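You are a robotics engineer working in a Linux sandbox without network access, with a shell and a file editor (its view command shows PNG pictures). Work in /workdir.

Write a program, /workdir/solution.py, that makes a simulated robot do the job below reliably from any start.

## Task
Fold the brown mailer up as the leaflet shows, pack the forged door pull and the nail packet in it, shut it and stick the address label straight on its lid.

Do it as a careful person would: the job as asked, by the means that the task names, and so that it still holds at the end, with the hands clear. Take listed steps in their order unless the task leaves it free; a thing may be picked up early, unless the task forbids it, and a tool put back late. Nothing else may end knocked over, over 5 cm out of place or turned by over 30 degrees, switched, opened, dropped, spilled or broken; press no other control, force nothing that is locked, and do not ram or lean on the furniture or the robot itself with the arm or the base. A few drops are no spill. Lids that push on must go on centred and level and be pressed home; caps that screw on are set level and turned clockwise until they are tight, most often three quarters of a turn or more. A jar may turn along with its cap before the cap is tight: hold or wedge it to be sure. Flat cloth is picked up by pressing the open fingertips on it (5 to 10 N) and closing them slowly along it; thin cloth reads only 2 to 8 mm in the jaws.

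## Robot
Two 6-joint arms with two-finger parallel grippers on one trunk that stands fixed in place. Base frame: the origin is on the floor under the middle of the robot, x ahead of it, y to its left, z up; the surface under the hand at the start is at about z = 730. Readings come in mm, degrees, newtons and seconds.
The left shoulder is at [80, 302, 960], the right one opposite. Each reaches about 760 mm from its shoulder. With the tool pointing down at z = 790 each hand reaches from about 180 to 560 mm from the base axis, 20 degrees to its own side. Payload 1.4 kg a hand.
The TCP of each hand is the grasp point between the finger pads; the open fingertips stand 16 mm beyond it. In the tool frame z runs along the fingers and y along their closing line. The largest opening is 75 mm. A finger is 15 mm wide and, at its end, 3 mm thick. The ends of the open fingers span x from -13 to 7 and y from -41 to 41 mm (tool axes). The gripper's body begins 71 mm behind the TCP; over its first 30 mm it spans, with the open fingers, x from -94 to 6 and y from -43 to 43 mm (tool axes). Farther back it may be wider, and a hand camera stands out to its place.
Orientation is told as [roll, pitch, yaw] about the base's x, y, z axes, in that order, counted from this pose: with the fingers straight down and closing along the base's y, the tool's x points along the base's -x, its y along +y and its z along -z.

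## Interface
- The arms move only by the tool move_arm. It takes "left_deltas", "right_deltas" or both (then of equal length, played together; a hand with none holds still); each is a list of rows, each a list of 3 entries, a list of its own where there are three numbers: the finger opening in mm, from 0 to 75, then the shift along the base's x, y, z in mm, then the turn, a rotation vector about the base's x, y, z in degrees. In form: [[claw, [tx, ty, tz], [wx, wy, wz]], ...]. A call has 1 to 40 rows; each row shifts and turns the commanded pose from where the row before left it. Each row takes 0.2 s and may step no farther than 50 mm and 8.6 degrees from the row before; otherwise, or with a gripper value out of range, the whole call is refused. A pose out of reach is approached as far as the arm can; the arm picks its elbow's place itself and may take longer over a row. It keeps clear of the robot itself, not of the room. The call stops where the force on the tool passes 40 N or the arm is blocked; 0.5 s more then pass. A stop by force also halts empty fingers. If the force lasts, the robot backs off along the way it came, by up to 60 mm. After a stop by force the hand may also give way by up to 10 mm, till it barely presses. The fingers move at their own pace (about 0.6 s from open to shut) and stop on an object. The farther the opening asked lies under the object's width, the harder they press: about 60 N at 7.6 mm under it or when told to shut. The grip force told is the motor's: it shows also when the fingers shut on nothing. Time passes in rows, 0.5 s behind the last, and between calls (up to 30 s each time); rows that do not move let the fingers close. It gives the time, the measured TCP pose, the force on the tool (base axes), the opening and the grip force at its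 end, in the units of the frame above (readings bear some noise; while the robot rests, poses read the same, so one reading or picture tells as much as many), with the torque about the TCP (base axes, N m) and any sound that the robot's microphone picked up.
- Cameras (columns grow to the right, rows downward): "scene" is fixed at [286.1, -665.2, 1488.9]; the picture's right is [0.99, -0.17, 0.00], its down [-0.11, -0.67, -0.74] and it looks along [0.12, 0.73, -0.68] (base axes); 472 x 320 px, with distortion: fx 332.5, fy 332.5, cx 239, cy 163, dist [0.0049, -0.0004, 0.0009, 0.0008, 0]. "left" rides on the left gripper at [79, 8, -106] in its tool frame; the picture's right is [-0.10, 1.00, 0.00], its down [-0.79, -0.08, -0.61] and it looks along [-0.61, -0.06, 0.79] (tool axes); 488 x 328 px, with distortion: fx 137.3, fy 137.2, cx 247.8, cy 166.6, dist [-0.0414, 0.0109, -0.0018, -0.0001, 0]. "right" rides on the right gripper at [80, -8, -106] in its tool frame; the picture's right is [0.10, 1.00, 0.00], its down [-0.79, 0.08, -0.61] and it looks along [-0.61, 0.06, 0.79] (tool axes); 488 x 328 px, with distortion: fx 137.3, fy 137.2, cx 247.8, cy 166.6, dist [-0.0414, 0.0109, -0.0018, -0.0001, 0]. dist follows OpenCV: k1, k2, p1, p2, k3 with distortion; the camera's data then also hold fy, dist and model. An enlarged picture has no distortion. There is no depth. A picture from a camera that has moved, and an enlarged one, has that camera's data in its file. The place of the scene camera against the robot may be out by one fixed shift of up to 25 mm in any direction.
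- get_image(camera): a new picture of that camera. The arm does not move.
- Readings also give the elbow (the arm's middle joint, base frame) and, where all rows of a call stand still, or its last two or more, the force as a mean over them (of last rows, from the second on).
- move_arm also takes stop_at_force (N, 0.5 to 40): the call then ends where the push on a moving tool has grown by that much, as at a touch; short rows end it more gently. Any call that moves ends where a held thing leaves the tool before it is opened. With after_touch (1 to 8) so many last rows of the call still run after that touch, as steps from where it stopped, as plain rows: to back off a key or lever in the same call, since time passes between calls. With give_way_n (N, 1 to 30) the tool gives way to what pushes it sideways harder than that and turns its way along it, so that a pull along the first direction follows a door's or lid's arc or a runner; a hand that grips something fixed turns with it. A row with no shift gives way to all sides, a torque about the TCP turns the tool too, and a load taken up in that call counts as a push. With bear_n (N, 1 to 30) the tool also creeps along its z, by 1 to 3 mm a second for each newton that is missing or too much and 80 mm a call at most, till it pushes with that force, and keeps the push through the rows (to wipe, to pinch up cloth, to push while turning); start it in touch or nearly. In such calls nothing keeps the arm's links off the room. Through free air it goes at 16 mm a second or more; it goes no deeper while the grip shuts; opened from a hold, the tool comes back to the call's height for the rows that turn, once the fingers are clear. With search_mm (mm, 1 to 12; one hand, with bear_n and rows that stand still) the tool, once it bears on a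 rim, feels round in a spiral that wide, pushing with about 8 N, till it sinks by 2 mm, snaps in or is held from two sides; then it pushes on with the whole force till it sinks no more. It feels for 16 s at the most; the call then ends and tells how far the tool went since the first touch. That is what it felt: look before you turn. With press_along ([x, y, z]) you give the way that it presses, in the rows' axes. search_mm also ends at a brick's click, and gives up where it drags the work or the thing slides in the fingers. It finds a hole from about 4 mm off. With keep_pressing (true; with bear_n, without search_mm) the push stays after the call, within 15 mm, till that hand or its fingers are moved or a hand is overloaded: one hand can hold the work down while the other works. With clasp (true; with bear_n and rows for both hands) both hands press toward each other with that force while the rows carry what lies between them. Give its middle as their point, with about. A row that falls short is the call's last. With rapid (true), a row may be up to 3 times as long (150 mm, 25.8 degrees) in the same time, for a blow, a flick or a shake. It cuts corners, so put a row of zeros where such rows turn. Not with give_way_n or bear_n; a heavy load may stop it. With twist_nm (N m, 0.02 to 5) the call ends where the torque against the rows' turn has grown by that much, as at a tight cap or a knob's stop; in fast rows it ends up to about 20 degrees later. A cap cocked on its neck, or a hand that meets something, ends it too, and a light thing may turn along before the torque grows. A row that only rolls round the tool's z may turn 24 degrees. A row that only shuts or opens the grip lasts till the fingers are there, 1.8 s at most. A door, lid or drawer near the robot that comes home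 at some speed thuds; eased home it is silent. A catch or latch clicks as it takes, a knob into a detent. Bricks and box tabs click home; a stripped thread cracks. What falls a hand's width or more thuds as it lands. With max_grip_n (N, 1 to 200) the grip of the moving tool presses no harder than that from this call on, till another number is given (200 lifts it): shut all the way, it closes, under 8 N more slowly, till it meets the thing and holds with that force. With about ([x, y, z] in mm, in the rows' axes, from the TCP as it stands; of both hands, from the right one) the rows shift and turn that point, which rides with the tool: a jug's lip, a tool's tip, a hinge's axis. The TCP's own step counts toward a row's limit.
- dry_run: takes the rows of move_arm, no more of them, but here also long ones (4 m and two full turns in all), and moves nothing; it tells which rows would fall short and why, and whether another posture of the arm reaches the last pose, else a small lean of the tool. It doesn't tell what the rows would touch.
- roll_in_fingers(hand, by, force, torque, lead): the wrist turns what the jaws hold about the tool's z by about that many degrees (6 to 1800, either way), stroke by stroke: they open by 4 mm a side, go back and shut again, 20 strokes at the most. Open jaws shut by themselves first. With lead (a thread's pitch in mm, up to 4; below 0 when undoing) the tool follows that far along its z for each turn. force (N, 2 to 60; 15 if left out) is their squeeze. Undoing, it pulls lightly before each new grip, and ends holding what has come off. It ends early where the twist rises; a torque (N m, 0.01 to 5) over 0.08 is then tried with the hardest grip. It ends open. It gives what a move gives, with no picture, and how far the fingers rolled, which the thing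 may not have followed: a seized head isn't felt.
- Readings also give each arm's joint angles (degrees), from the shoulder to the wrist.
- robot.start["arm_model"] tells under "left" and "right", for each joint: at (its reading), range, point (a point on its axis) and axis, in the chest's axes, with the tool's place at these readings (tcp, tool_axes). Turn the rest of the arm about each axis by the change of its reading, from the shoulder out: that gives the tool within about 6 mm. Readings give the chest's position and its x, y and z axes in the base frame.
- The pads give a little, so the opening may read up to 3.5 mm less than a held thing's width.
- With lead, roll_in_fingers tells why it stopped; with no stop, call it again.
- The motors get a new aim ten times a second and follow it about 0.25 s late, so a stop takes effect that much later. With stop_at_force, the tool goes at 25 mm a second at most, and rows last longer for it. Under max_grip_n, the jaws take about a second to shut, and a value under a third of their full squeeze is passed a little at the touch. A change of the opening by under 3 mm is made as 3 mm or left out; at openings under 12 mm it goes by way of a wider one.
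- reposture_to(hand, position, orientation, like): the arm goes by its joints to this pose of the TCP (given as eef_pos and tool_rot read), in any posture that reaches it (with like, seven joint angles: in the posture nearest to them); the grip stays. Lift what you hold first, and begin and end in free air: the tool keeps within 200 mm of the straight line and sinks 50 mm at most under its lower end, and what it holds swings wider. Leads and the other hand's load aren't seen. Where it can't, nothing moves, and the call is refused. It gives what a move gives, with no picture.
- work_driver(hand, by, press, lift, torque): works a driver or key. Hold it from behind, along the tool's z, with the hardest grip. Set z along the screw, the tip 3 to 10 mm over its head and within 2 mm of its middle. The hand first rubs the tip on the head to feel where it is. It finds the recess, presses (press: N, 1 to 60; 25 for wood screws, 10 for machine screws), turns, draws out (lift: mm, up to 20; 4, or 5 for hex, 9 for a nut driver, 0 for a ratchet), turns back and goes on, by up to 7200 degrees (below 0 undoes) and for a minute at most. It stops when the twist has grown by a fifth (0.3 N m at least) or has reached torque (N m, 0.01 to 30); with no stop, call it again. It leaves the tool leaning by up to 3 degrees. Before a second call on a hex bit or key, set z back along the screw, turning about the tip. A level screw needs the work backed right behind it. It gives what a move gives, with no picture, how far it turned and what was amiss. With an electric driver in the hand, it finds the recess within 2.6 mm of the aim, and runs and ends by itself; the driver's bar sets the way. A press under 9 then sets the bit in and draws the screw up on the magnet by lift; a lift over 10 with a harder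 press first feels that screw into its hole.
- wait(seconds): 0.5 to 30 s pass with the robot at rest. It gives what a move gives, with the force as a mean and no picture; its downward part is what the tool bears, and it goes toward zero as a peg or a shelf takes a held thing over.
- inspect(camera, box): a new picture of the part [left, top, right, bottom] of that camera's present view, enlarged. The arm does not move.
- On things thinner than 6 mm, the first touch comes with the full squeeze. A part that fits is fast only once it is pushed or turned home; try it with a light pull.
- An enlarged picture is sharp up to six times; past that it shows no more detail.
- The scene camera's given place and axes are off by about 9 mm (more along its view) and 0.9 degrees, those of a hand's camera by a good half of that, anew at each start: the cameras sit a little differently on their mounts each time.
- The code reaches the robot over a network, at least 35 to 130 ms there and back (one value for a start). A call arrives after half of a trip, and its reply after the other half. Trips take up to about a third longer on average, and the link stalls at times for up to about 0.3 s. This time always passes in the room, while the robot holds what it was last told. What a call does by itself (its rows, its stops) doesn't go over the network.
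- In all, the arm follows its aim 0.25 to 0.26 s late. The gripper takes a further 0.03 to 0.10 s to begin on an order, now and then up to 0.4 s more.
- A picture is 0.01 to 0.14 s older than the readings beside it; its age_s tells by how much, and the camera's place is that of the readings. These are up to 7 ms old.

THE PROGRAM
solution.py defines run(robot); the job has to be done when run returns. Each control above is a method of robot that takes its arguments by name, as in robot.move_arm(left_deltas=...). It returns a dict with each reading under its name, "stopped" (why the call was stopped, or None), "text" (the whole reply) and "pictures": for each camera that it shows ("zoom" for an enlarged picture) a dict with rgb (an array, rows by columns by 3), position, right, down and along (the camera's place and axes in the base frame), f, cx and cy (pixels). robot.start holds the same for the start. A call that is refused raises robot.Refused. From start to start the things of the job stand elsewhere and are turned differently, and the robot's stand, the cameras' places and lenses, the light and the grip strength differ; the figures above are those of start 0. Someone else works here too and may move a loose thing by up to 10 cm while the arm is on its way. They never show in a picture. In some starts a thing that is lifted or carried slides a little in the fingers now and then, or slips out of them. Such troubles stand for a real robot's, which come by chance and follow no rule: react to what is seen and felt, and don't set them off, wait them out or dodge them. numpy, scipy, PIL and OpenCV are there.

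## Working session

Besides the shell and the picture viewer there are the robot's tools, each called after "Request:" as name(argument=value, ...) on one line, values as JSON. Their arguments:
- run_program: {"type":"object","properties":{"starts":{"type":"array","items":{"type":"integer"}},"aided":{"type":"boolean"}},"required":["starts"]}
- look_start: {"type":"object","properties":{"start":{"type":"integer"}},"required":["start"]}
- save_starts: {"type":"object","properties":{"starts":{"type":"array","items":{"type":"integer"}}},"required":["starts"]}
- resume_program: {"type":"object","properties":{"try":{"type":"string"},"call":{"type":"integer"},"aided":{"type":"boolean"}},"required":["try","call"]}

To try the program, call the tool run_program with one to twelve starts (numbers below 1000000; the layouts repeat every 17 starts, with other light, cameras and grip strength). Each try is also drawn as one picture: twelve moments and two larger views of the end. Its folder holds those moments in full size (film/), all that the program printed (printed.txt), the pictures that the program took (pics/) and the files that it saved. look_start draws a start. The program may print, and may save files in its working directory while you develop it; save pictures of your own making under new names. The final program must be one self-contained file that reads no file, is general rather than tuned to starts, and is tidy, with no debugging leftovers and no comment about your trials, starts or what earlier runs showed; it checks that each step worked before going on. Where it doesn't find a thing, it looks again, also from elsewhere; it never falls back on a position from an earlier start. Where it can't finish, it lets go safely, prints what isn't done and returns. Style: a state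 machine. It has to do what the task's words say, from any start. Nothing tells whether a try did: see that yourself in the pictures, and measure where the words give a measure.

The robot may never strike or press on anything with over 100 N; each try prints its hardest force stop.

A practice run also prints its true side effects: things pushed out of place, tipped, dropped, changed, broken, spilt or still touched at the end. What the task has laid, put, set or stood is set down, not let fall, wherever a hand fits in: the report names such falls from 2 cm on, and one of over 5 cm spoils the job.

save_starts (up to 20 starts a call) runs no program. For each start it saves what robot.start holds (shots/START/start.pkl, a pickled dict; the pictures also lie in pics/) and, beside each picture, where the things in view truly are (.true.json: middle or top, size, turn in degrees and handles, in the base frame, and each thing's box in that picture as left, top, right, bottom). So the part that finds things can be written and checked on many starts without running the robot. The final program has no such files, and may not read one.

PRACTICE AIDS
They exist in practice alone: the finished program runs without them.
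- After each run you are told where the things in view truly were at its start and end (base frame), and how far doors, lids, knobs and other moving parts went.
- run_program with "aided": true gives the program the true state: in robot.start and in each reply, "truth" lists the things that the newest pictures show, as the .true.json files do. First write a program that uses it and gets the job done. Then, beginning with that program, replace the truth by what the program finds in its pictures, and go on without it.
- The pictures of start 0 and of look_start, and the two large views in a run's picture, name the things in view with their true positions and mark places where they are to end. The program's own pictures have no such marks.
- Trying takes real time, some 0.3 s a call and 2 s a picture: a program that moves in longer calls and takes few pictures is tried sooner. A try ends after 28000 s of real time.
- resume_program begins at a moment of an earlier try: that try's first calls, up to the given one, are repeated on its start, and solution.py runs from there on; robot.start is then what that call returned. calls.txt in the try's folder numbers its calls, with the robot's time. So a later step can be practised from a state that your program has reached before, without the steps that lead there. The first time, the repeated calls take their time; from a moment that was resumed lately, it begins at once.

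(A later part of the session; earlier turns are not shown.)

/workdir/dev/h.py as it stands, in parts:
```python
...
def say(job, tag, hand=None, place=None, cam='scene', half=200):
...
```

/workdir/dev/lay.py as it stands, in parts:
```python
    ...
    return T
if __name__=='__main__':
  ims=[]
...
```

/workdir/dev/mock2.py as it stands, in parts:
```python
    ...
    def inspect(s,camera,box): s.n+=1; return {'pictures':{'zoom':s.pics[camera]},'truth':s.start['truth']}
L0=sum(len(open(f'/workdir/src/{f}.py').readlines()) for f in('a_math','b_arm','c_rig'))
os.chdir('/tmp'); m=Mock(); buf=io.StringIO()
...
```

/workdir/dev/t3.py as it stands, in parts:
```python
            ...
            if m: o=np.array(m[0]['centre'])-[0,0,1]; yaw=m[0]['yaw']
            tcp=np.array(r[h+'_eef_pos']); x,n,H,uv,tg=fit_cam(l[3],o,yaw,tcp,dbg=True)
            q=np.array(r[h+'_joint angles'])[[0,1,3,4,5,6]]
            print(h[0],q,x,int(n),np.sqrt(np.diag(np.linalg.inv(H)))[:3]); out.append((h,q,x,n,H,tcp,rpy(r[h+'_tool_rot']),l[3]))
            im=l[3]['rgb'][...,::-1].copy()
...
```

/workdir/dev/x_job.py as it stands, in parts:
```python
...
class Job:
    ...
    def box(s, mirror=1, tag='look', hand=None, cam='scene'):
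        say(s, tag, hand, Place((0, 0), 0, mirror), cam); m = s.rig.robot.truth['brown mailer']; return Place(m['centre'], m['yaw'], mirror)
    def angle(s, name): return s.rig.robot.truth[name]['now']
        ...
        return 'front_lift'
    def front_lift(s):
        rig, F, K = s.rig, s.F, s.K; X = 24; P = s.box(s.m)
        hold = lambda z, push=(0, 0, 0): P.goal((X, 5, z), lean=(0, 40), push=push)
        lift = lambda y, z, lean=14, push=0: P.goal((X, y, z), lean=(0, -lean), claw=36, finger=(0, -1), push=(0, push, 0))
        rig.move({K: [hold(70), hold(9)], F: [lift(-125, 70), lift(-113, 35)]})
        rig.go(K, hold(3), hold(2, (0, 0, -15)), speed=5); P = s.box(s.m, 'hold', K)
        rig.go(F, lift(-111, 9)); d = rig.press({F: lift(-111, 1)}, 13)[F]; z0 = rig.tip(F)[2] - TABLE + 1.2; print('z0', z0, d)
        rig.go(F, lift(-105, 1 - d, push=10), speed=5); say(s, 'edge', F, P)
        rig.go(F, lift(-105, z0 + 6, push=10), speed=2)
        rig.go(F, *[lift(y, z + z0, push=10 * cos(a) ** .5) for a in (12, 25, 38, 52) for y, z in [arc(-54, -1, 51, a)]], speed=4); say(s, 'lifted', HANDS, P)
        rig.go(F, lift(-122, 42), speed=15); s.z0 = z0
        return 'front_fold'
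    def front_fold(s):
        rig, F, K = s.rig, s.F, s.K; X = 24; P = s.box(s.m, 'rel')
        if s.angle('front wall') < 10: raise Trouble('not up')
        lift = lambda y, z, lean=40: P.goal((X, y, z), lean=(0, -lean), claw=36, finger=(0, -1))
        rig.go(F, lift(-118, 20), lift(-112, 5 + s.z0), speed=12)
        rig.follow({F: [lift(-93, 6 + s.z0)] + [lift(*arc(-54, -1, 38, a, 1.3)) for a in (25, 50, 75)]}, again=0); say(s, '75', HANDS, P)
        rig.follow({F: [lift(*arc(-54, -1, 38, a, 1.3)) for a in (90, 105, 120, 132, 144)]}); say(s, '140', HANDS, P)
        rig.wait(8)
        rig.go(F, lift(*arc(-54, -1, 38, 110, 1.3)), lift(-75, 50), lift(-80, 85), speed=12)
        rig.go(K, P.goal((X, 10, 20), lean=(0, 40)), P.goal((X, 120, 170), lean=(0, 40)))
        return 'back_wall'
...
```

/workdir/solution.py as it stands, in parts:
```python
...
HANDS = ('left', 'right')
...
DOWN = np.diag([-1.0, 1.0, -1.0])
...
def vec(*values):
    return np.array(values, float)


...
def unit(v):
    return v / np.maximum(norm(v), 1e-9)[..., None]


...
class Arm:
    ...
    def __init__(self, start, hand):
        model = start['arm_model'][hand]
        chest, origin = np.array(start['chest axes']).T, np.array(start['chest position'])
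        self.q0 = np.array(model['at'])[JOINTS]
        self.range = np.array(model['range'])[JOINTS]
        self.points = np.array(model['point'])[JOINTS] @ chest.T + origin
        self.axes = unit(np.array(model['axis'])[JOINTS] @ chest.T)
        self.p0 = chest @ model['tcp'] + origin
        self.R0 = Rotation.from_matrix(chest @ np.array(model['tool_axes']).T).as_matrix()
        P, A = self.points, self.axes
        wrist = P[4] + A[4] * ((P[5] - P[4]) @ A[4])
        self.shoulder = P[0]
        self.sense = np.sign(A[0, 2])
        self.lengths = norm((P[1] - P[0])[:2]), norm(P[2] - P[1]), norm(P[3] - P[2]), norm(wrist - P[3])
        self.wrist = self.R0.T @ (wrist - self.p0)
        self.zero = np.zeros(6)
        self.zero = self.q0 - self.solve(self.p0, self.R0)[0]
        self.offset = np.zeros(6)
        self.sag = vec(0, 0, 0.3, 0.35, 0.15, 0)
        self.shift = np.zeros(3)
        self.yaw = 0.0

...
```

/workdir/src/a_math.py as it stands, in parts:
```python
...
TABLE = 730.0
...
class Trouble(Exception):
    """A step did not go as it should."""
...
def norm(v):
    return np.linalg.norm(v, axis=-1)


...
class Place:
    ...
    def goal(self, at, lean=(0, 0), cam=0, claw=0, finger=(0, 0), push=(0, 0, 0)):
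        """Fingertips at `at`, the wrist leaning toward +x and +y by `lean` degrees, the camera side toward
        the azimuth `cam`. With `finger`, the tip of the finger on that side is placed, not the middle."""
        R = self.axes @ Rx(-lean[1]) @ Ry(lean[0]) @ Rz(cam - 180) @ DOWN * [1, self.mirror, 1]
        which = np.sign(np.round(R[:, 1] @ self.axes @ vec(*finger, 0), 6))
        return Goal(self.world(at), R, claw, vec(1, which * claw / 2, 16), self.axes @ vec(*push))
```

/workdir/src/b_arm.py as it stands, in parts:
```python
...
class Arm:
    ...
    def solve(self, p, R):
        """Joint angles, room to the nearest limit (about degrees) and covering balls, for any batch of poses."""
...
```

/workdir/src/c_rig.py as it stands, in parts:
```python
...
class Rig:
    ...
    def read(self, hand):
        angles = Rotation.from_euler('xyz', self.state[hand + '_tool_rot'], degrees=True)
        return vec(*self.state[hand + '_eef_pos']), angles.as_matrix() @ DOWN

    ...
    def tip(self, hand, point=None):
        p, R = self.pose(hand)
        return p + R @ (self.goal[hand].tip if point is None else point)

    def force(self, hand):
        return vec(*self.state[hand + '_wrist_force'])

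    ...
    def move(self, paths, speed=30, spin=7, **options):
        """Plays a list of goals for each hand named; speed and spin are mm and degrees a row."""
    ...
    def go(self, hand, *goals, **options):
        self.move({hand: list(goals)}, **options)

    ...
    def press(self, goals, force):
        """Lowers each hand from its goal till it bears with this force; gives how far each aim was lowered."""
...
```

Request:
run_program(starts=[9], aided=true)

```text
start 9: the program ran to its end; ended at 35 s after 33 calls; force stops 0; side effects: pc box is still touched; picture: runs/027_start9/film.png
truly, at the start (base frame, mm): brown mailer middle [415.0, 78.0, 731.0], turned -111.0 degrees; forged door pull middle [519.0, 365.0, 744.0], turned 118.0 degrees; brown mailer inside top [419.0, 77.0, 733.0], turned -111.0 degrees; nail packet middle [407.0, 354.0, 739.0], turned 157.0 degrees; address label middle [586.0, -218.0, 805.0], turned -87.0 degrees; brown mailer left front ear middle [381.0, 207.0, 731.0], turned to -0.0 degrees (shut 90.0, open 0.0); brown mailer right front ear middle [303.0, 5.0, 731.0], turned to -0.0 degrees (shut 90.0, open 0.0); brown mailer left inner wall middle [477.0, 238.0, 731.0], turned to 0.0 degrees (shut 90.0, open 0.0); brown mailer right inner wall middle [353.0, -82.0, 731.0], turned to 0.0 degrees (shut 90.0, open 0.0); brown mailer left wall top middle [466.0, 211.0, 731.0], turned to 0.0 degrees (shut 90.0, open 0.0); brown mailer right wall top middle [363.0, -55.0, 731.0], turned to 0.0 degrees (shut 90.0, open 0.0); brown mailer left outer wall middle [456.0, 184.0, 731.0], turned to -0.0 degrees (shut 90.0, open 0.0); brown mailer right outer wall middle [374.0, -28.0, 731.0], turned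 to -0.0 degrees (shut 90.0, open 0.0); brown mailer front wall middle [341.0, 107.0, 731.0], turned to 0.0 degrees (shut 90.0, open 0.0); brown mailer right back ear middle [449.0, -51.0, 731.0], turned to 0.0 degrees (shut 90.0, open 0.0); brown mailer left back ear middle [527.0, 151.0, 731.0], turned to 0.0 degrees (shut 90.0, open 0.0)
truly, at the end (base frame, mm): brown mailer middle [375.0, 55.0, 731.0], turned -150.0 degrees; forged door pull middle [519.0, 365.0, 744.0], turned 118.0 degrees; brown mailer inside top [377.0, 52.0, 733.0], turned -150.0 degrees; nail packet middle [407.0, 354.0, 739.0], turned 157.0 degrees; address label middle [586.0, -218.0, 805.0], turned -87.0 degrees; brown mailer back wall middle [414.0, -14.0, 732.0], turned to 0.1 degrees (shut 90.0, open 0.0); brown mailer front wall middle [336.0, 124.0, 732.0], turned to 0.8 degrees (shut 90.0, open 0.0); brown mailer right outer wall middle [276.0, -1.0, 732.0], turned to 0.3 degrees (shut 90.0, open 0.0); brown mailer right back ear middle [319.0, -66.0, 732.0], turned to 0.4 degrees (shut 90.0, open 0.0); brown mailer right front ear middle [242.0, 70.0, 732.0], turned to 0.8 degrees (shut 90.0, open 0.0); brown mailer right wall top middle [251.0, -15.0, 732.0], turned to -0.0 degrees (shut 90.0, open 0.0); brown mailer left outer wall middle [474.0, 111.0, 732.0], turned to 0.0 degrees (shut 90.0, open 0.0); brown mailer lid middle [453.0, -82.0, 732.0], turned to -0.0 degrees (shut 90.0, open 0.0); brown mailer right inner wall middle [226.0, -29.0, 732.0], turned to -0.0 degrees (shut 90.0, open 0.0); brown mailer left back ear middle [508.0, 40.0, 732.0], turned to 1.0 degrees (shut 90.0, open 0.0); brown mailer left front ear middle [431.0, 177.0, 732.0], turned to 0.8 degrees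 (shut 90.0, open 0.0)
truly, parts that move: brown mailer left front ear turns from 90 (shut) to 0 (open) degrees: -0 at the start, -0 to 0.8 on the way, 0.8 at the end; brown mailer right front ear turns from 90 (shut) to 0 (open) degrees: -0 at the start, -0 to 0.8 on the way, 0.8 at the end; brown mailer left inner wall turns from 90 (shut) to 0 (open) degrees: 0 at the start, 0 to 0 on the way, 0 at the end; brown mailer right inner wall turns from 90 (shut) to 0 (open) degrees: 0 at the start, 0 to 0 on the way, -0 at the end; brown mailer left wall top turns from 90 (shut) to 0 (open) degrees: 0 at the start, 0 to 0 on the way, -0 at the end; brown mailer right wall top turns from 90 (shut) to 0 (open) degrees: 0 at the start, 0 to 0 on the way, -0 at the end; brown mailer left outer wall turns from 90 (shut) to 0 (open) degrees: -0 at the start, -0 to 0.3 on the way, 0 at the end; brown mailer right outer wall turns from 90 (shut) to 0 (open) degrees: -0 at the start, -0 to 0.3 on the way, 0.3 at the end
== lay @0
#1 0s look |  [415, 78, 731] -111 
(np.float64(10.10949329736951), np.float64(42.09133104597191), np.float64(224.69586950464452))
== front_lift @17
#18 18s look |  [375, 55, 732] -150 
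#21 23s hold r[27.7  5.3  0.2] F[-2  3 14] g0.0 |  [375, 55, 731] -150 
z0 1.9174913275396193 3.377777777777778
#27 29s edge l[  24.7 -109.8    0.4] F[ -5 -13  24] g36.5 |  [375, 55, 731] -150 
#30 33s lifted l[ 20.6 -64.5  46.1] F[-1  0 -4] g36.0 r[27.8  5.2  0.2] F[-2  3 14] g0.0 |  [375, 55, 731] -150 
== front_fold @31
#32 35s rel |  [375, 55, 731] -150 
TROUBLE #32 not up line [442, 317, 350]
#33 35s end l[  25.6 -117.7   41.6] F[-2  4 -2] g36.0 r[27.7  5.1  0.2] F[-2  4 14] g0.0 |  [375, 55, 731] -150
```

```bash
cd /workdir && python3 - <<'EOF'
s=open('dev/x_job.py').read()
a=s.index("    def front_lift(s):"); b=s.index("    def front_fold(s):")
s=s[:a]+'''    def front_lift(s):
        rig, F, K = s.rig, s.F, s.K; X = 24; P = s.box(s.m)
        hold = lambda z, push=(0, 0, 0): P.goal((X, 5, z), lean=(0, 40), push=push)
        rig.move({K: [hold(70), hold(9)]})
        rig.go(K, hold(3), hold(2, (0, 0, -15)), speed=5)
        for lean, PUSH in ((14, 10), (4, 14)):
            lift = lambda y, z, push=0: P.goal((X, y, z), lean=(0, -lean), claw=36, finger=(0, -1), push=(0, push, 0))
            P = s.box(s.m, 'hold', K)
            rig.go(F, lift(-125, 60), lift(-113, 35), lift(-111, 9)); d = rig.press({F: lift(-111, 1)}, 8)[F]; z0 = rig.tip(F)[2] - TABLE + .7; print('z0', z0, d, rig.force(F))
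            for z in (1 - d, 2.5 - d, 4 - d, 5.5 - d, 7 - d, 9 - d, 11 - d, 14 - d, 18 - d, 24 - d):
                rig.go(F, lift(-105, z, push=PUSH), speed=3); say(s, f'z{z:.1f} {s.angle("front wall")}', F, P, cam=F); print('      ', s.angle('front wall'))
            rig.go(F, lift(-122, 42), speed=15)
        raise Trouble('x')
'''+s[b:]
open('dev/x_job.py','w').write(s)
EOF
./b 027_start9 17
```

```text
(no output)
```

Request:
resume_program(try="027_start9", call=17, aided=true)

```text
start 9: the program ran to its end; ended at 59 s after 56 calls; force stops 0; side effects: pc box is still touched; picture: runs/028_start9/film.png
truly, at the start (base frame, mm): brown mailer middle [415.0, 78.0, 731.0], turned -111.0 degrees; forged door pull middle [519.0, 365.0, 744.0], turned 118.0 degrees; brown mailer inside top [419.0, 77.0, 733.0], turned -111.0 degrees; nail packet middle [407.0, 354.0, 739.0], turned 157.0 degrees; address label middle [586.0, -218.0, 805.0], turned -87.0 degrees; brown mailer left front ear middle [381.0, 207.0, 731.0], turned to -0.0 degrees (shut 90.0, open 0.0); brown mailer right front ear middle [303.0, 5.0, 731.0], turned to -0.0 degrees (shut 90.0, open 0.0); brown mailer left inner wall middle [477.0, 238.0, 731.0], turned to 0.0 degrees (shut 90.0, open 0.0); brown mailer right inner wall middle [353.0, -82.0, 731.0], turned to 0.0 degrees (shut 90.0, open 0.0); brown mailer left wall top middle [466.0, 211.0, 731.0], turned to 0.0 degrees (shut 90.0, open 0.0); brown mailer right wall top middle [363.0, -55.0, 731.0], turned to 0.0 degrees (shut 90.0, open 0.0); brown mailer left outer wall middle [456.0, 184.0, 731.0], turned to -0.0 degrees (shut 90.0, open 0.0); brown mailer right outer wall middle [374.0,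 -28.0, 731.0], turned to -0.0 degrees (shut 90.0, open 0.0); brown mailer front wall middle [341.0, 107.0, 731.0], turned to 0.0 degrees (shut 90.0, open 0.0); brown mailer right back ear middle [449.0, -51.0, 731.0], turned to 0.0 degrees (shut 90.0, open 0.0); brown mailer left back ear middle [527.0, 151.0, 731.0], turned to 0.0 degrees (shut 90.0, open 0.0)
truly, at the end (base frame, mm): brown mailer middle [375.0, 55.0, 731.0], turned -150.0 degrees; forged door pull middle [519.0, 365.0, 744.0], turned 118.0 degrees; brown mailer inside top [377.0, 52.0, 733.0], turned -150.0 degrees; nail packet middle [407.0, 354.0, 739.0], turned 157.0 degrees; address label middle [586.0, -218.0, 805.0], turned -87.0 degrees; brown mailer front wall middle [336.0, 124.0, 731.0], turned to 0.0 degrees (shut 90.0, open 0.0); brown mailer back wall middle [414.0, -14.0, 732.0], turned to 0.0 degrees (shut 90.0, open 0.0); brown mailer right outer wall middle [276.0, -1.0, 732.0], turned to 0.3 degrees (shut 90.0, open 0.0); brown mailer right front ear middle [242.0, 70.0, 732.0], turned to 0.8 degrees (shut 90.0, open 0.0); brown mailer right back ear middle [319.0, -66.0, 732.0], turned to 0.4 degrees (shut 90.0, open 0.0); brown mailer right wall top middle [251.0, -15.0, 732.0], turned to -0.0 degrees (shut 90.0, open 0.0); brown mailer left outer wall middle [474.0, 111.0, 732.0], turned to 0.0 degrees (shut 90.0, open 0.0); brown mailer lid middle [453.0, -82.0, 732.0], turned to -0.0 degrees (shut 90.0, open 0.0); brown mailer left back ear middle [508.0, 40.0, 732.0], turned to 0.9 degrees (shut 90.0, open 0.0); brown mailer right inner wall middle [226.0, -29.0, 732.0], turned to -0.0 degrees (shut 90.0, open 0.0); brown mailer left front ear middle [431.0, 176.0, 732.0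], turned to 0.7 degrees (shut 90.0, open 0.0)
truly, parts that move: brown mailer left front ear turns from 90 (shut) to 0 (open) degrees: -0 at the start, -0 to 0.8 on the way, 0.7 at the end; brown mailer right front ear turns from 90 (shut) to 0 (open) degrees: -0 at the start, -0 to 0.8 on the way, 0.8 at the end; brown mailer left inner wall turns from 90 (shut) to 0 (open) degrees: 0 at the start, 0 to 0 on the way, 0 at the end; brown mailer right inner wall turns from 90 (shut) to 0 (open) degrees: 0 at the start, 0 to 0 on the way, -0 at the end; brown mailer left wall top turns from 90 (shut) to 0 (open) degrees: 0 at the start, 0 to 0 on the way, -0 at the end; brown mailer right wall top turns from 90 (shut) to 0 (open) degrees: 0 at the start, 0 to 0 on the way, -0 at the end; brown mailer left outer wall turns from 90 (shut) to 0 (open) degrees: -0 at the start, -0 to 0.3 on the way, 0 at the end; brown mailer right outer wall turns from 90 (shut) to 0 (open) degrees: -0 at the start, -0 to 0.3 on the way, 0.3 at the end
== front_lift @17
#18 18s look |  [375, 55, 732] -150 
#21 23s hold r[27.2  4.9 -0. ] F[ 3  2 16] g0.0 |  [375, 55, 731] -150 
z0 1.682129616537918 1.4222222222222223 [1.4 1.1 9.9]
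#26 31s z-0.4 0.0 l[  21.6 -100.     2.2] F[  1 -10   4] g36.5 |  [375, 55, 731] -150 
       0.0
#28 31s z1.1 0.0 l[ 21.4 -99.8   2.5] F[ 0 -7 -2] g36.5 |  [375, 55, 731] -150 
       0.1
#30 32s z2.6 0.1 l[ 21.5 -99.9   3.1] F[ 1 -7 -2] g36.5 |  [375, 55, 731] -150 
       0.3
#32 33s z4.1 0.3 l[ 21.7 -99.7   3.4] F[-2 -5 -4] g36.5 |  [375, 55, 731] -150 
       0.4
#34 34s z5.6 0.4 l[ 21.5 -99.8   4.8] F[-3 -3 -6] g36.5 |  [375, 55, 731] -150 
       1.8
#36 35s z7.6 1.8 l[ 21.5 -99.9   6.8] F[-2 -3 -6] g36.5 | fw4 [375, 55, 731] -150 
       4.2
#38 36s z9.6 4.2 l[ 19.  -88.9  11.9] F[-3  0 -4] g36.0 |  [375, 55, 731] -150 
       0.5
#40 37s z12.6 0.5 l[ 17.3 -82.   15.9] F[-1  0 -3] g36.0 |  [375, 55, 731] -150 
       0.5
#42 38s z16.6 0.5 l[ 16.6 -80.8  21.1] F[ 0  1 -4] g36.0 |  [375, 55, 731] -150 
       0.5
#44 39s z22.6 0.5 l[ 17.4 -80.8  26.6] F[ 0  0 -5] g36.0 |  [375, 55, 731] -150 
       0.5
#46 40s hold r[27.3  4.8  0. ] F[ 1  3 15] g0.0 |  [375, 55, 731] -150 
z0 1.0074554142792749 3.822222222222222 [-2.8  2.4 10. ]
#53 49s z-2.8 0.5 l[ 24.1 -99.3   0.5] F[-7 -6 10] g36.2 |  [375, 55, 731] -150 
       0.0
#55 50s z-1.3 0.0 l[ 23.8 -99.3   0.7] F[-6 -5  7] g36.2 |  [375, 55, 731] -150 
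       0.0
#57 50s z0.2 0.0 l[ 23.9 -99.2   1.2] F[-4 -7  3] g36.2 |  [375, 55, 731] -150 
       0.1
#59 51s z1.7 0.1 l[ 23.6 -99.1   1.6] F[-4 -4 -2] g36.2 |  [375, 55, 731] -150 
       0.3
#61 52s z3.2 0.3 l[ 23.5 -98.9   2.3] F[-5 -3 -5] g36.5 |  [375, 55, 731] -150 
       0.8
#63 53s z5.2 0.8 l[ 23.5 -98.6   3.6] F[-3 -4 -5] g36.5 |  [375, 55, 731] -150 
       2.1
#65 54s z7.2 2.1 l[ 23.3 -98.5   5.4] F[-2 -5 -6] g36.5 | fw4 [375, 55, 731] -150 
       4.1
#67 55s z10.2 4.1 l[ 23.4 -98.3   7.9] F[-1 -7 -6] g36.5 | fw7 [375, 55, 731] -150 
       7.1
#69 56s z14.2 7.1 l[ 18.7 -78.9  14.8] F[-1  1 -3] g36.0 |  [375, 55, 731] -150 
       0.0
#71 57s z20.2 0.0 l[ 15.9 -68.6  22. ] F[-2  1 -2] g36.0 |  [375, 55, 731] -150 
       0.0
TROUBLE #72 x line [443, 317, 348]
#73 58s end l[  26.2 -119.6   41.5] F[-1  4 -2] g36.0 r[27.4  4.7  0.1] F[-2  4 14] g0.0 |  [375, 55, 731] -150
```

```bash
cd /workdir && python3 - <<'EOF'
import cv2,numpy as np,pickle
ims=[]
for n in (9,3):
    st=pickle.load(open(f'shots/{n}/start.pkl','rb'))
    ims.append(np.hstack([cv2.resize(st['pictures'][h]['rgb'],None,fx=1.4,fy=1.4,interpolation=cv2.INTER_CUBIC) for h in('left','right')]))
cv2.imwrite('v/a.png',np.vstack(ims)[...,::-1])
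EOF
```

```text
(no output)
```

View /workdir/v/a.png

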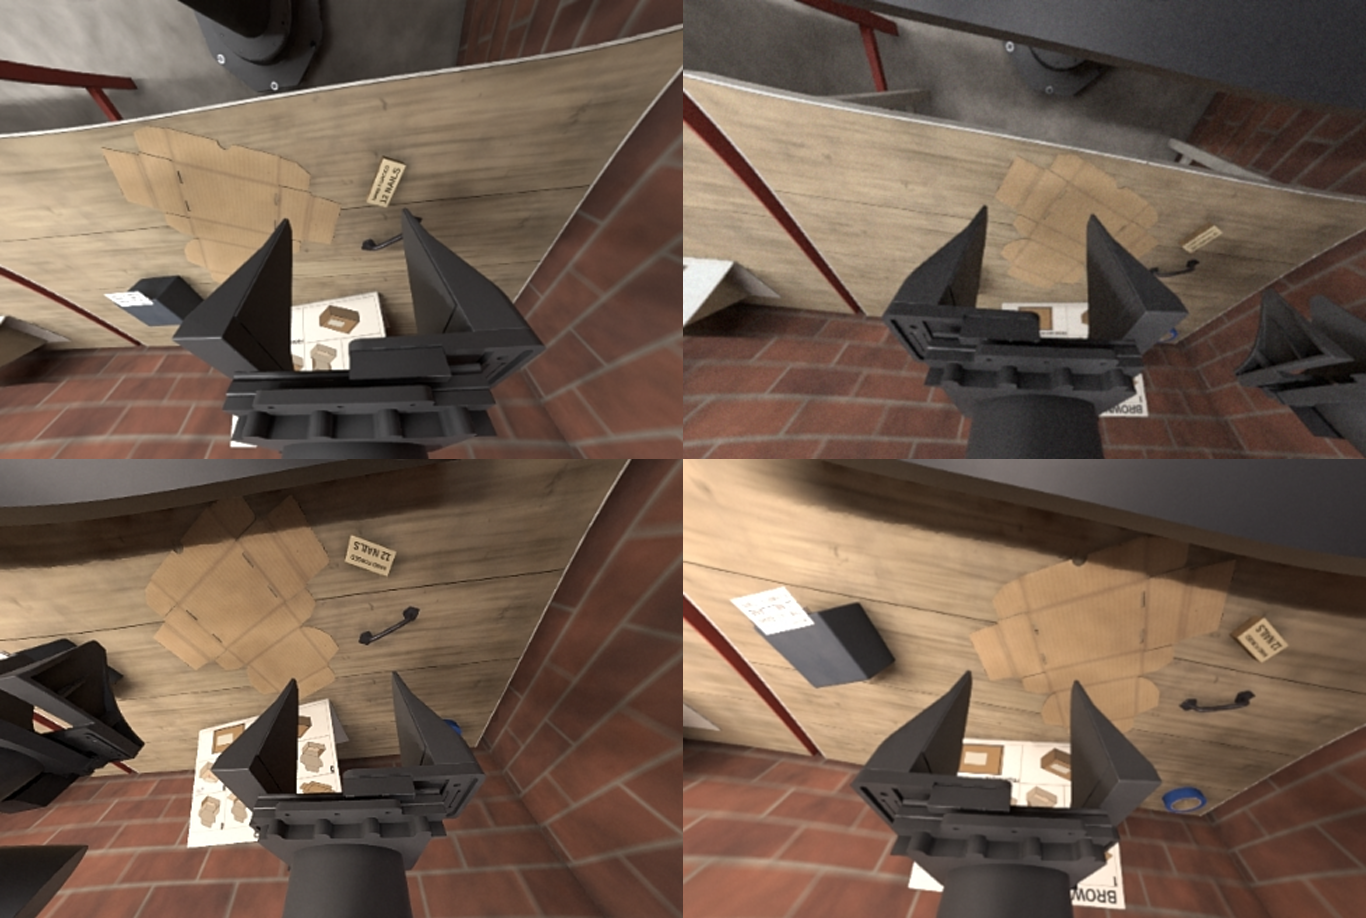

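```bash
cd /workdir && cat > dev/t5.py <<'EOF'
import pickle
for f in('a_math','b_arm'): exec(open(f'/workdir/src/{f}.py').read())
np.set_printoptions(precision=1,suppress=True,linewidth=200)
def proj(p,X):
    d=X-p['position']; z=d@p['along']; x=(d@p['right'])/z; y=(d@p['down'])/z
    if 'dist' in p:
        k1,k2,p1,p2,k3=p['dist']; r2=x*x+y*y; g=1+r2*(k1+r2*(k2+r2*k3))
        x,y=x*g+2*p1*x*y+p2*(r2+2*x*x),y*g+p1*(r2+2*y*y)+2*p2*x*y
    return np.stack([p['cx']+p['f']*x,p['cy']+p.get('fy',p['f'])*y],-1)
if __name__=='__main__':
  ims=[]
  for n in range(17):
    st=pickle.load(open(f'shots/{n}/start.pkl','rb'))
    for h in HANDS:
        p=st['pictures'][h]; t=vec(*st[h+'_eef_pos']); R=Rotation.from_euler('xyz',st[h+'_tool_rot'],degrees=True).as_matrix()@DOWN
        # rectify on the plane through the tips normal to the view
        a=unit(vec(-73,0,122)); up=np.cross([0,1,0],a); gy,gu=np.meshgrid(np.arange(-56,56,.5),np.arange(14,-26,-.5))
        X=vec(7,0,16)+gy[...,None]*vec(0,1,0)+gu[...,None]*up
        uv=proj(p,t+X@R.T).astype(np.float32); im=cv2.remap(p['rgb'],uv[...,0],uv[...,1],cv2.INTER_CUBIC)
        for y in(-37.5,37.5): cv2.drawMarker(im,(int((y+56)*2),28),(255,0,0),cv2.MARKER_CROSS,7)
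        cv2.putText(im,f'{n}{h[0]}',(95,12),0,.4,(255,255,0),1); ims.append(im)
        if n<3: print(h,R.T@(p['position']-t),R.T@p['along']*100,p['f'])
  ims+=[ims[0]*0]*2
  cv2.imwrite('v/a.png',np.vstack([np.hstack(ims[i:i+6]) for i in range(0,36,6)])[...,::-1])
EOF
python3 dev/t5.py; cat dev/t3.py; cat runs/005_start9/solution.py | sed -n '/^def exp/,$p'
```

```text
left [  78.4    7.6 -107.3] [-60.8  -5.9  79.2] 137.3
right [  79.3   -7.9 -105.8] [-60.9   5.9  79.1] 137.3
left [  78.8    7.3 -107. ] [-60.9  -5.9  79.1] 137.3
right [  79.5   -8.  -106.2] [-60.8   5.9  79.1] 137.3
left [  79.7    8.1 -107.1] [-60.8  -6.   79.1] 137.3
right [  79.6   -7.6 -106.2] [-60.9   5.8  79.1] 137.3
import sys
for f in('base','kin','flat'): exec(open(f'/workdir/dev/{f}.py').read())
for run in sys.argv[1:]:
    L=pickle.load(open(f'/workdir/runs/{run}/log.pkl','rb')); out=[]; ims=[]
    for l in L:
        if l[0]=='pic' and l[2]=='full':
            h=l[1]; r=l[4]; m=[t for t in l[5] if t['name']=='brown mailer']
            if m: o=np.array(m[0]['centre'])-[0,0,1]; yaw=m[0]['yaw']
            tcp=np.array(r[h+'_eef_pos']); x,n,H,uv,tg=fit_cam(l[3],o,yaw,tcp,dbg=True)
            q=np.array(r[h+'_joint angles'])[[0,1,3,4,5,6]]
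            print(h[0],q,x,int(n),np.sqrt(np.diag(np.linalg.inv(H)))[:3]); out.append((h,q,x,n,H,tcp,rpy(r[h+'_tool_rot']),l[3]))
            im=l[3]['rgb'][...,::-1].copy()
            for u in uv: cv2.circle(im,(int(u[0]*8),int(u[1]*8)),6,(255,255,0),-1,cv2.LINE_AA,3)
            ims.append(im)
    pickle.dump((out,o,yaw),open(f'/workdir/v/cal_{run}.pkl','wb'))
cv2.imwrite('/workdir/v/m.png',np.vstack([np.hstack(ims[i*4:i*4+4]) for i in (0,1,7,8)]))
def exp(b):
    rg=np.random.default_rng(1); c=np.array(b.truth['brown mailer']['centre'])
    for h,o,sg in(('left','right',1),('right','left',-1)):
        b.go(o,[300,-sg*380,920],DOWN); K=Kin(b.robot.start,h); n=0; R0=DOWN
        while n<24:
            p=c+[rg.uniform(-30,110),sg*rg.uniform(-60,130),rg.uniform(50,90)]
            R=rv([rg.uniform(-35,35),rg.uniform(-30,30),0])@Rz(-sg*rg.uniform(-50,110))@DOWN
            q,e,m=K.ik(p,R)
            if e>1 or m<8 or np.linalg.norm(tov(R@R0.T))>80: continue
            R0=R; b.go(h,p,R,75,speed=45,turn=8.5); b.go(h); b.pic(h,tag='full'); b.pic(h,[110,15,386,200],tag='z'); n+=1
        b.go(h,[300,sg*380,920],DOWN)
```

View /workdir/v/a.png

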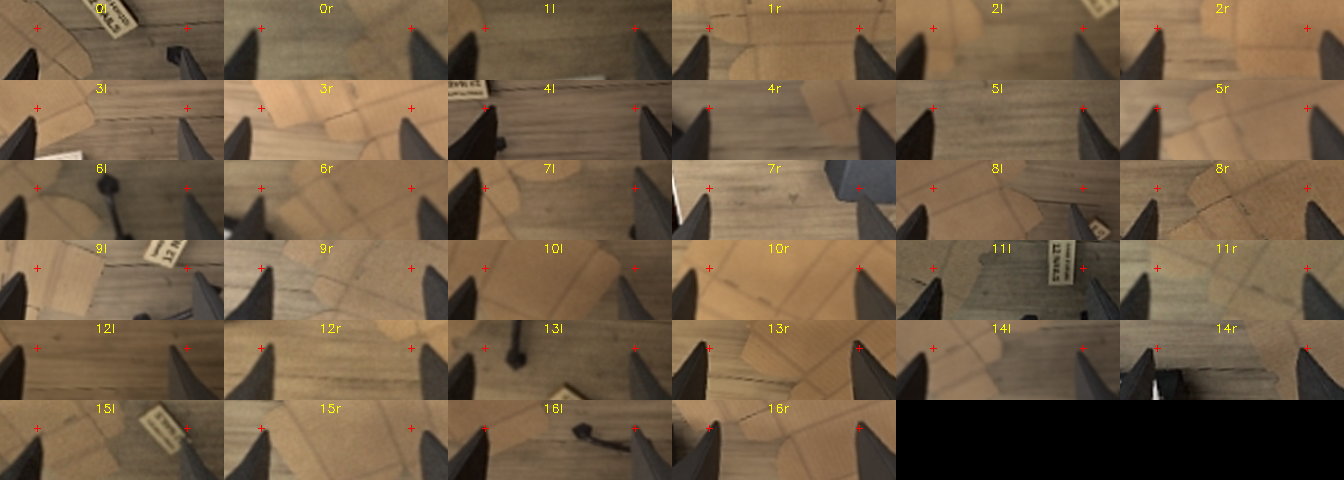

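```bash
cd /workdir && python3 - <<'EOF'
import cv2,numpy as np,pickle
ims=[]
for run in('005_start1','005_start9'):
    L=[l for l in pickle.load(open(f'runs/{run}/log.pkl','rb')) if l[0]=='pic' and l[2]=='z']
    ims.append(np.hstack([cv2.resize(L[i][3]['rgb'],(680,456),interpolation=cv2.INTER_CUBIC) for i in(2,30)]))
    print(L[2][3]['rgb'].shape,{k:v for k,v in L[2][3].items() if k!='rgb'})
cv2.imwrite('v/a.png',np.vstack(ims)[...,::-1])
EOF
```

```text
(327, 488, 3) {'position': array([225.2, 146.6, 862.7]), 'right': array([0.3421, 0.937 , 0.0712]), 'down': array([ 0.4662, -0.2349,  0.853 ]), 'along': array([ 0.8159, -0.2586, -0.5172]), 'f': 234.5, 'cx': 243.5, 'cy': 267.3, 'age_s': 0.023}
(327, 488, 3) {'position': array([405.8, 242.1, 851. ]), 'right': array([ 0.9915, -0.0593, -0.1158]), 'down': array([ 0.0855, -0.3746,  0.9232]), 'along': array([-0.0982, -0.9253, -0.3664]), 'f': 234.5, 'cx': 243.5, 'cy': 267.3, 'age_s': 0.041}
```

View /workdir/v/a.png

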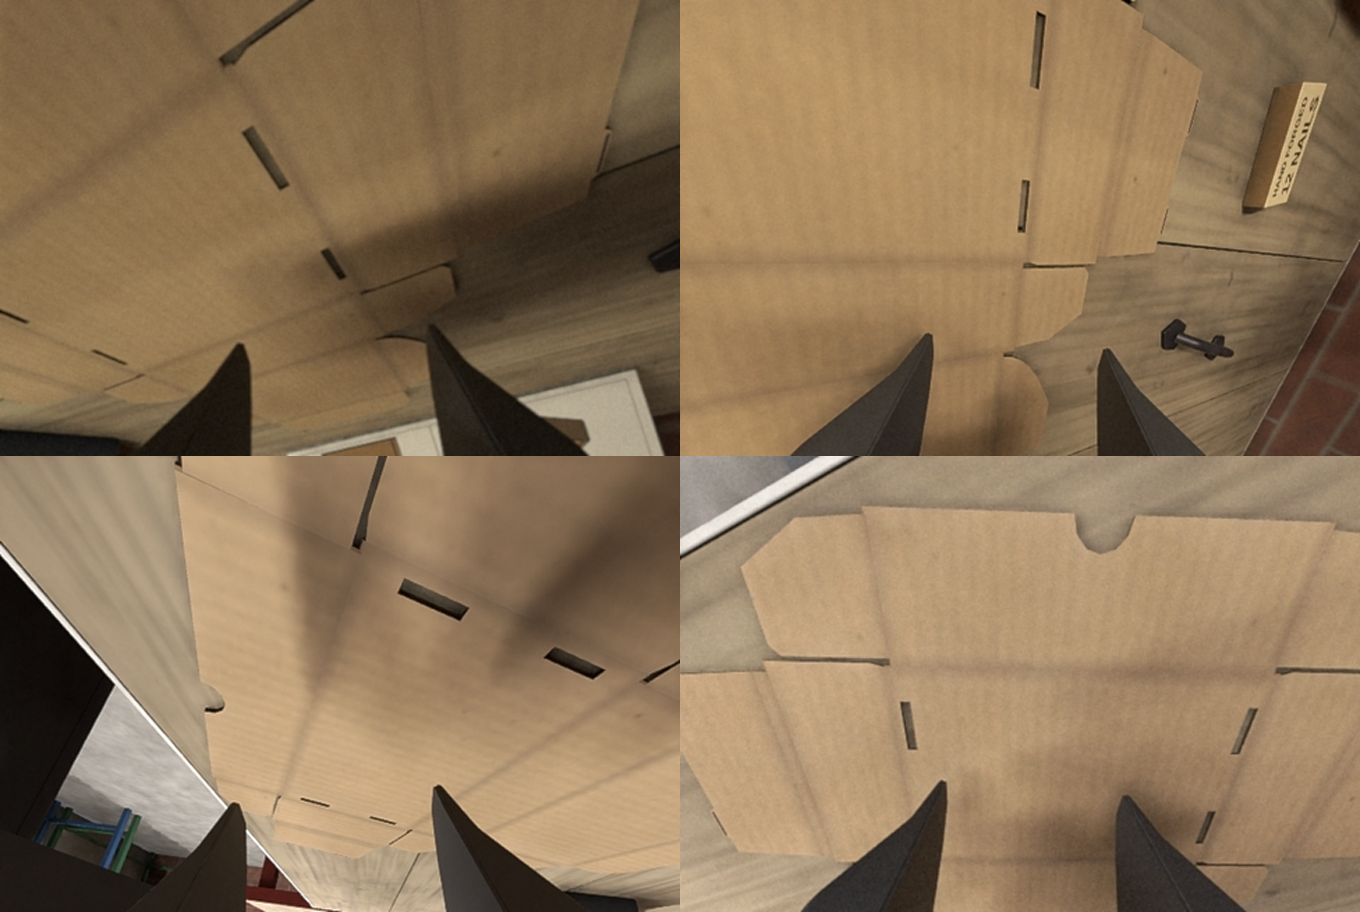

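```bash
cd /workdir && cat > dev/t6.py <<'EOF'
import sys
for f in('base','kin','flat'): exec(open(f'/workdir/dev/{f}.py').read())
from scipy.optimize import least_squares
np.set_printoptions(precision=2)
a_=np.array([-73,0,122.]); a_/=np.linalg.norm(a_); UPV=np.cross([0,1,0],a_)
def rect(p,t,R):
    gy,gu=np.meshgrid(np.arange(-60,60,.25),np.arange(18,-26,-.25)); X=np.array([7,0,16])+gy[...,None]*[0,1,0]+gu[...,None]*UPV
    uv=proj(p,t+X@R.T).astype(np.float32); return cv2.remap(p['rgb'],uv[...,0],uv[...,1],cv2.INTER_CUBIC)
def apex(im):
    g=im[...,0].astype(float); out=[]
    for s in(0,1):
        h=g[:,240*s:240*s+240]; m=(h<(np.percentile(h[-30:],15)+np.median(h[:20]))/2).astype(np.uint8); n,lab,st,_=cv2.connectedComponentsWithStats(m); k=1+np.argmax(st[1:,4]); top=st[k,1]
        out.append((-60+.25*(240*s+np.nonzero(lab[top+6:top+10]==k)[1].mean()),18-.25*top))
    return np.array(out)
ims=[]
for run in ('005_start1','005_start9'):
    out,o,yaw=pickle.load(open(f'/workdir/v/cal_{run}.pkl','rb')); st=pickle.load(open(f'/workdir/shots/{run.split("start")[1]}/start.pkl','rb')); L=pickle.load(open(f'/workdir/runs/{run}/log.pkl','rb'))
    for h in('left','right'):
        K=Kin(st,h); D=[d for d in out if d[0]==h]
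        im=np.median([rect(l[3],np.array(l[4][h+'_eef_pos']),rpy(l[4][h+'_tool_rot'])) for l in L if l[0]=='pic' and l[2]=='z' and l[1]==h],0).astype(np.uint8); ims.append(im); ap=apex(im); print(run,h,'apex',ap.ravel())
        pre=[]
        for _,q,x,n,H,tcp,R,cam in D:
            p,_,A,P=K.fk(q,True); J=np.vstack([np.cross(A,tcp-P).T*np.pi/180,A.T])
            ms=[(1,1.3,(P[1]+P[2])/2),(2,1.0,(P[2]+P[3])/2),(3,.45,P[4]),(4,.4,P[5]),(5,.6,tcp+R@[-43,0,-90])]
            tau=np.array([sum(A[j]@np.cross((c-P[j])/1000,[0,0,-9.81*m]) for k,m,c in ms if k>=j) for j in range(6)])
            cp=cam['position']; Jc=np.vstack([np.c_[R,np.cross(R.T,tcp-cp).T*np.pi/180],np.c_[np.zeros((3,3)),R]]); c0=R.T@(cp-tcp)
            Jb=np.array([[1,0,0,0,0,0],[0,1,0,0,0,0],np.r_[np.cross([0,0,1],tcp-o)*np.pi/180,0,0,1]]).T
            pre.append((J,tau,Jc,Jb,x,np.linalg.cholesky(np.linalg.inv(np.linalg.inv(H)+np.diag([.3**2]*3+[.1**2]*3))).T))
        def tips(m):
            X=np.array([7,0,16])+ap[:,:1]*[0,1,0]+ap[:,1:]*UPV; d=(X-c0)@rv(m[3:]).T; c=c0+m[:3]
            Y=c+d*(((np.array([7,0,16])-c)@a_)/(d@a_))[:,None]-[7,0,16]; return np.c_[Y[:,1],Y@UPV]
        for name,sb in(('free',5),('tips',5),('tips',.3)):
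            def res(v,raw=False):
                R_=[]
                for J,tau,Jc,Jb,x,Lw in pre:
                    e=J@(v[:6]+v[15:21]*tau)+Jc@v[6:12]+Jb@v[12:15]-x; R_.append(e if raw else Lw@e)
                if raw: return np.array(R_)
                return np.r_[np.concatenate(R_),v/np.array([3]*6+[5]*3+[.6]*3+[sb,sb,sb/10]+[.5]*6),(tips(v[6:12])-[[-39,-1],[39,-1]]).ravel()*(5 if name=='tips' else 0)]
            s=least_squares(res,np.zeros(21),loss='soft_l1' if name=='free' else 'linear'); v=s.x
            print('  ',name,int(s.cost),'rms',res(v,True).std(0),'off',v[:6],'cam',v[6:12],'b',v[12:15],'sag',v[15:21],'tips',tips(v[6:12]).ravel())
cv2.imwrite('v/a.png',np.vstack([np.hstack(ims[:2]),np.hstack(ims[2:])])[...,::-1])
EOF
python3 dev/t6.py
```

```text
005_start1 left apex [-44.44  -1.5   40.45   0.  ]
   free 141 rms [0.93 1.19 0.95 0.19 0.26 0.19] off [ 0.14 -1.16  0.32 -4.83  1.47 -3.06] cam [-5.32 -1.31  6.4  -0.45 -0.13  0.12] b [-11.78  -3.89   0.51] sag [-0.    0.05  0.22  0.51 -0.    0.01] tips [-41.83  -2.75  38.11  -1.8 ]
   tips 322 rms [0.99 1.06 0.88 0.27 0.26 0.19] off [ 0.38 -1.8   0.78 -4.54  1.3  -1.9 ] cam [-5.67  1.29  8.57 -0.59 -0.18  1.18] b [-10.7   -2.93   0.64] sag [0.   0.09 0.1  0.83 0.76 0.04] tips [-39.61  -1.19  39.2   -1.6 ]
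   tips 707 rms [1.15 1.61 0.94 0.55 0.31 0.2 ] off [ 0.92 -2.83  1.76 -4.93  1.   -1.32] cam [-5.48  0.38  8.42 -0.88 -0.29  0.9 ] b [-4.37 -1.61  0.28] sag [-0.    0.12  0.18  0.44  1.77  0.07] tips [-39.58  -1.47  39.3   -1.75]
005_start1 right apex [-40.1   -3.25  38.2   -3.25]
   free 83 rms [0.66 0.59 0.45 0.19 0.15 0.18] off [ 0.67 -0.33 -0.45 -3.22  1.57  0.04] cam [ 1.41  1.37 -0.02  0.07 -0.09 -0.05] b [-8.12 -0.51 -0.22] sag [-0.   -0.01  0.28  0.22  0.08  0.03] tips [-38.98  -2.33  39.72  -2.21]
   tips 149 rms [0.69 0.68 0.42 0.2  0.16 0.18] off [ 0.77 -0.87 -0.2  -3.08  1.51  0.16] cam [ 1.77  1.01  1.38  0.08 -0.11 -0.18] b [-7.01 -1.19 -0.32] sag [0.   0.03 0.22 0.46 0.52 0.05] tips [-38.96  -1.39  39.19  -1.13]
   tips 253 rms [0.79 1.11 0.56 0.35 0.17 0.21] off [ 1.05 -1.63  0.82 -3.49  1.46  0.51] cam [ 2.51  0.99  1.07  0.05 -0.24 -0.08] b [-2.14 -0.28 -0.11] sag [0.   0.04 0.26 0.22 1.14 0.07] tips [-39.19  -1.21  39.31  -1.07]
005_start9 left apex [-46.76  -1.75  42.91  -1.25]
   free 187 rms [0.75 1.81 1.15 1.03 0.33 0.15] off [-0.41  0.15 -0.71  0.85 -0.63 -0.8 ] cam [-8.5   0.05 14.89 -0.07  0.13  0.04] b [ 8.69  0.33 -0.19] sag [ 0.   -0.01  0.39  0.4   0.19  0.03] tips [-40.11  -0.93  38.8   -0.6 ]
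   tips 674 rms [0.78 1.77 1.05 0.99 0.34 0.15] off [-0.46 -0.14 -0.74  0.9  -0.78 -0.31] cam [-8.63  0.84 15.82 -0.16 -0.04  0.4 ] b [ 9.71  0.05 -0.37] sag [-0.   -0.01  0.48  0.35  1.02  0.09] tips [-39.26  -0.66  39.12  -0.8 ]
   tips 908 rms [0.66 2.2  1.14 1.05 0.37 0.14] off [-0.72  1.13 -2.07  1.23 -0.6  -0.34] cam [-8.94  1.69 15.62  0.07  0.14  0.81] b [ 3.76  0.14 -0.15] sag [-0.   -0.05  0.41  0.66  0.23  0.05] tips [-39.45  -0.42  39.02  -0.88]
005_start9 right apex [-33.91   1.5   46.98   2.  ]
   free 130 rms [0.64 1.01 1.01 0.22 0.23 0.24] off [ 0.1   0.15 -0.5  -0.66  0.61 -3.43] cam [-3.55 -4.39  2.91  0.29 -0.49 -0.01] b [1.35 1.38 0.01] sag [-0.   -0.03  0.26  0.35  0.36  0.03] tips [-38.11  -1.36  40.24  -0.67]
   tips 268 rms [0.67 0.97 1.01 0.23 0.24 0.23] off [ 0.16 -0.04 -0.19 -0.74  0.55 -3.2 ] cam [-3.49 -5.22  3.13  0.31 -0.53 -0.12] b [2.06 1.25 0.06] sag [ 0.   -0.02  0.22  0.42  0.43  0.07] tips [-38.82  -1.34  39.45  -0.5 ]
   tips 281 rms [0.65 1.03 1.   0.22 0.25 0.23] off [ 0.14  0.25 -0.45 -0.71  0.52 -3.17] cam [-3.7  -5.1   3.2   0.38 -0.49 -0.19] b [0.79 0.51 0.02] sag [ 0.   -0.03  0.2   0.5   0.31  0.06] tips [-38.72  -1.44  39.45  -0.47]
```

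```bash
cd /workdir && python3 - <<'EOF'
s=open('dev/t6.py').read()
a=s.index("        for name,sb in")
s=s[:a]+'''        def res(v,raw=False):
            R_=[]
            for J,tau,Jc,Jb,x,Lw in pre:
                e=J@(v[:6]+v[15:21]*tau+v[21:27]*np.tanh(tau/.03))+Jc@v[6:12]+Jb@v[12:15]-x; e[2]+=v[27]; R_.append(e if raw else Lw@e)
            if raw: return np.array(R_)
            return np.r_[np.concatenate(R_),v/np.array([3]*6+[5]*3+[.6]*3+[6,6,.6]+[.3]*6+[.4]*6+[5]),(tips(v[6:12])-[[-39.2,-1.3],[39.2,-1.3]]).ravel()*3]
        s=least_squares(res,np.zeros(28),loss='soft_l1',f_scale=2); v=s.x; E=res(v,True)
        print('  ',int(s.cost),'rms',E.std(0),'off',v[:6],'cam',v[6:12],'b',v[12:15],v[27].round(1),'sag',v[15:21],'play',v[21:27])
        if run[-1]=='9' and h=='left':
            for k in np.argsort([p[1][4] for p in pre]): print(pre[k][1][3:],D[k][1].round(),D[k][3].round(),np.linalg.solve(pre[k][0],-E[k]))
'''
open('dev/t7.py','w').write(s)
EOF
python3 dev/t7.py
```

```text
005_start1 left apex [-44.44  -1.5   40.45   0.  ]
   204 rms [0.97 1.06 0.9  0.23 0.23 0.19] off [ 0.31 -1.68  0.99 -4.63  1.35 -1.91] cam [-5.44  1.23  7.43 -0.56 -0.18  1.18] b [-10.84  -3.39   0.58] -0.6 sag [ 0.    0.08  0.06  0.46 -0.02  0.01] play [ 0.   -0.03  0.02  0.14  0.09  0.45]
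005_start1 right apex [-40.1   -3.25  38.2   -3.25]
   107 rms [0.67 0.65 0.41 0.18 0.14 0.16] off [ 0.72 -1.01 -0.14 -2.85  1.55  0.27] cam [ 1.69  0.83  0.58  0.07 -0.1  -0.3 ] b [-7.61 -0.87 -0.3 ] -1.6 sag [-0.    0.04  0.18  0.17  0.23  0.01] play [ 0.   -0.02 -0.    0.14 -0.01  0.58]
005_start9 left apex [-46.76  -1.75  42.91  -1.25]
   280 rms [0.73 1.72 1.09 1.03 0.32 0.14] off [-0.38 -1.21  0.26  1.38 -0.67 -0.44] cam [-8.78  0.85 14.63 -0.12  0.11  0.27] b [ 9.51  0.1  -0.29] -4.7 sag [-0.    0.05  0.21  0.22 -0.01  0.01] play [-0.   -0.02  0.    0.14  0.07  0.74]
[ 0.41 -0.36  0.  ] [ 36.  55.  72.  44. 129.  33.] 101.0 [ 0.12 -0.03  0.32 -0.39  0.42  0.03]
[ 0.06 -0.36  0.  ] [ 39.  48.  84.  52. 128.  12.] 157.0 [-0.14  0.    0.38 -0.62  0.2  -0.09]
[ 0.06 -0.32  0.  ] [ 26.  54.  76.  54. 122.   9.] 72.0 [ 0.27  0.33 -0.85  0.95 -0.1   0.37]
[ 0.24 -0.26  0.  ] [ 36.  36. 105.  36. 116. -42.] 74.0 [-1.69 -4.23  6.02 -6.58 -3.1  -1.78]
[ 0.44 -0.19  0.  ] [ 49.  38. 100.  33. 108. -54.] 153.0 [ 0.26  1.03 -0.95  0.86  0.49  0.25]
[-0.06 -0.16  0.  ] [ 21.  57.  64.  67. 106.  48.] 78.0 [ 0.24 -0.62  0.98 -0.62  0.16  0.24]
[-0.14 -0.16  0.  ] [ 27.  46.  88.  57. 106. -19.] 108.0 [ 0.25 -0.    0.22 -0.26  0.01  0.32]
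[-0.27 -0.09  0.  ] [28. 58. 64. 73. 99. 10.] 150.0 [-0.17 -0.06 -0.02  0.12  0.07  0.21]
[ 0.75 -0.05 -0.  ] [ 21.  30. 113.  16.  95.   6.] 134.0 [ 0.42  0.06 -0.12  0.07  0.47  0.22]
[ 0.19 -0.05  0.  ] [ 44.  46.  86.  48.  94. -59.] 115.0 [ 0.35  0.81 -0.88  0.51  0.62  0.48]
[ 0.64 -0.05 -0.  ] [22. 44. 90. 29. 95. 49.] 110.0 [ 0.19 -0.13  0.04 -0.05  0.15 -0.07]
[ 0.3  -0.02  0.  ] [ 28.  43.  85.  48.  92. -14.] 153.0 [-0.08  0.04 -0.14  0.06  0.05 -0.07]
[ 0.15  0.   -0.  ] [ 33.  64.  45.  72.  90. -38.] 129.0 [ 0.09 -0.47  1.03 -0.72  0.09  0.11]
[ 0.41  0.   -0.  ] [21. 41. 94. 36. 90. -5.] 154.0 [-0.06 -0.01 -0.14  0.23  0.15 -0.02]
[ 0.61  0.05 -0.  ] [34. 38. 99. 27. 85. -7.] 139.0 [ 0.13  0.38 -0.33  0.28  0.27  0.08]
[ 0.3   0.09 -0.  ] [13. 47. 78. 50. 81.  5.] 146.0 [ 0.06  0.01  0.05 -0.18 -0.35 -0.06]
[-0.02  0.11 -0.  ] [10. 46. 83. 58. 79. -1.] 165.0 [ 0.09  0.12 -0.4   0.22 -0.05  0.22]
[ 0.16  0.11 -0.  ] [13. 65. 45. 71. 79. 31.] 124.0 [-0.24 -1.12  2.01 -1.15 -0.19 -0.15]
[-0.13  0.15 -0.  ] [ 31.  64.  51.  76.  75. -17.] 142.0 [ 0.11  0.11 -0.1   0.04  0.33  0.46]
[ 0.63  0.17 -0.  ] [24. 56. 62. 45. 72. 25.] 114.0 [-0.06 -0.63  1.18 -0.87  0.17 -0.25]
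[1.09 0.18 0.  ] [ 17.  30. 126. -12.  68. -80.] 145.0 [ 0.3  -0.09 -0.18  0.38  0.28 -0.04]
[ 0.87  0.23 -0.  ] [21. 45. 92. 16. 64. 11.] 113.0 [ 0.17  0.15  0.08 -0.31  0.29  0.06]
[ 0.6   0.26 -0.  ] [ 16.  53.  66.  44.  63. -20.] 144.0 [ 0.15 -0.58  0.61 -0.35  0.3   0.17]
[ 0.27  0.3  -0.  ] [ 21.  34. 103.  39.  59. -64.] 146.0 [-0.38  0.14 -0.46  0.46  0.06 -0.07]
005_start9 right apex [-33.91   1.5   46.98   2.  ]
   181 rms [0.63 0.95 1.   0.22 0.22 0.23] off [ 0.16 -1.27  0.43 -0.29  0.56 -2.98] cam [-3.6  -5.42  2.86  0.29 -0.55 -0.29] b [2.6  1.83 0.06] -4.2 sag [0.   0.04 0.12 0.36 0.02 0.01] play [-0.   -0.02  0.01  0.09  0.08  1.28]
```

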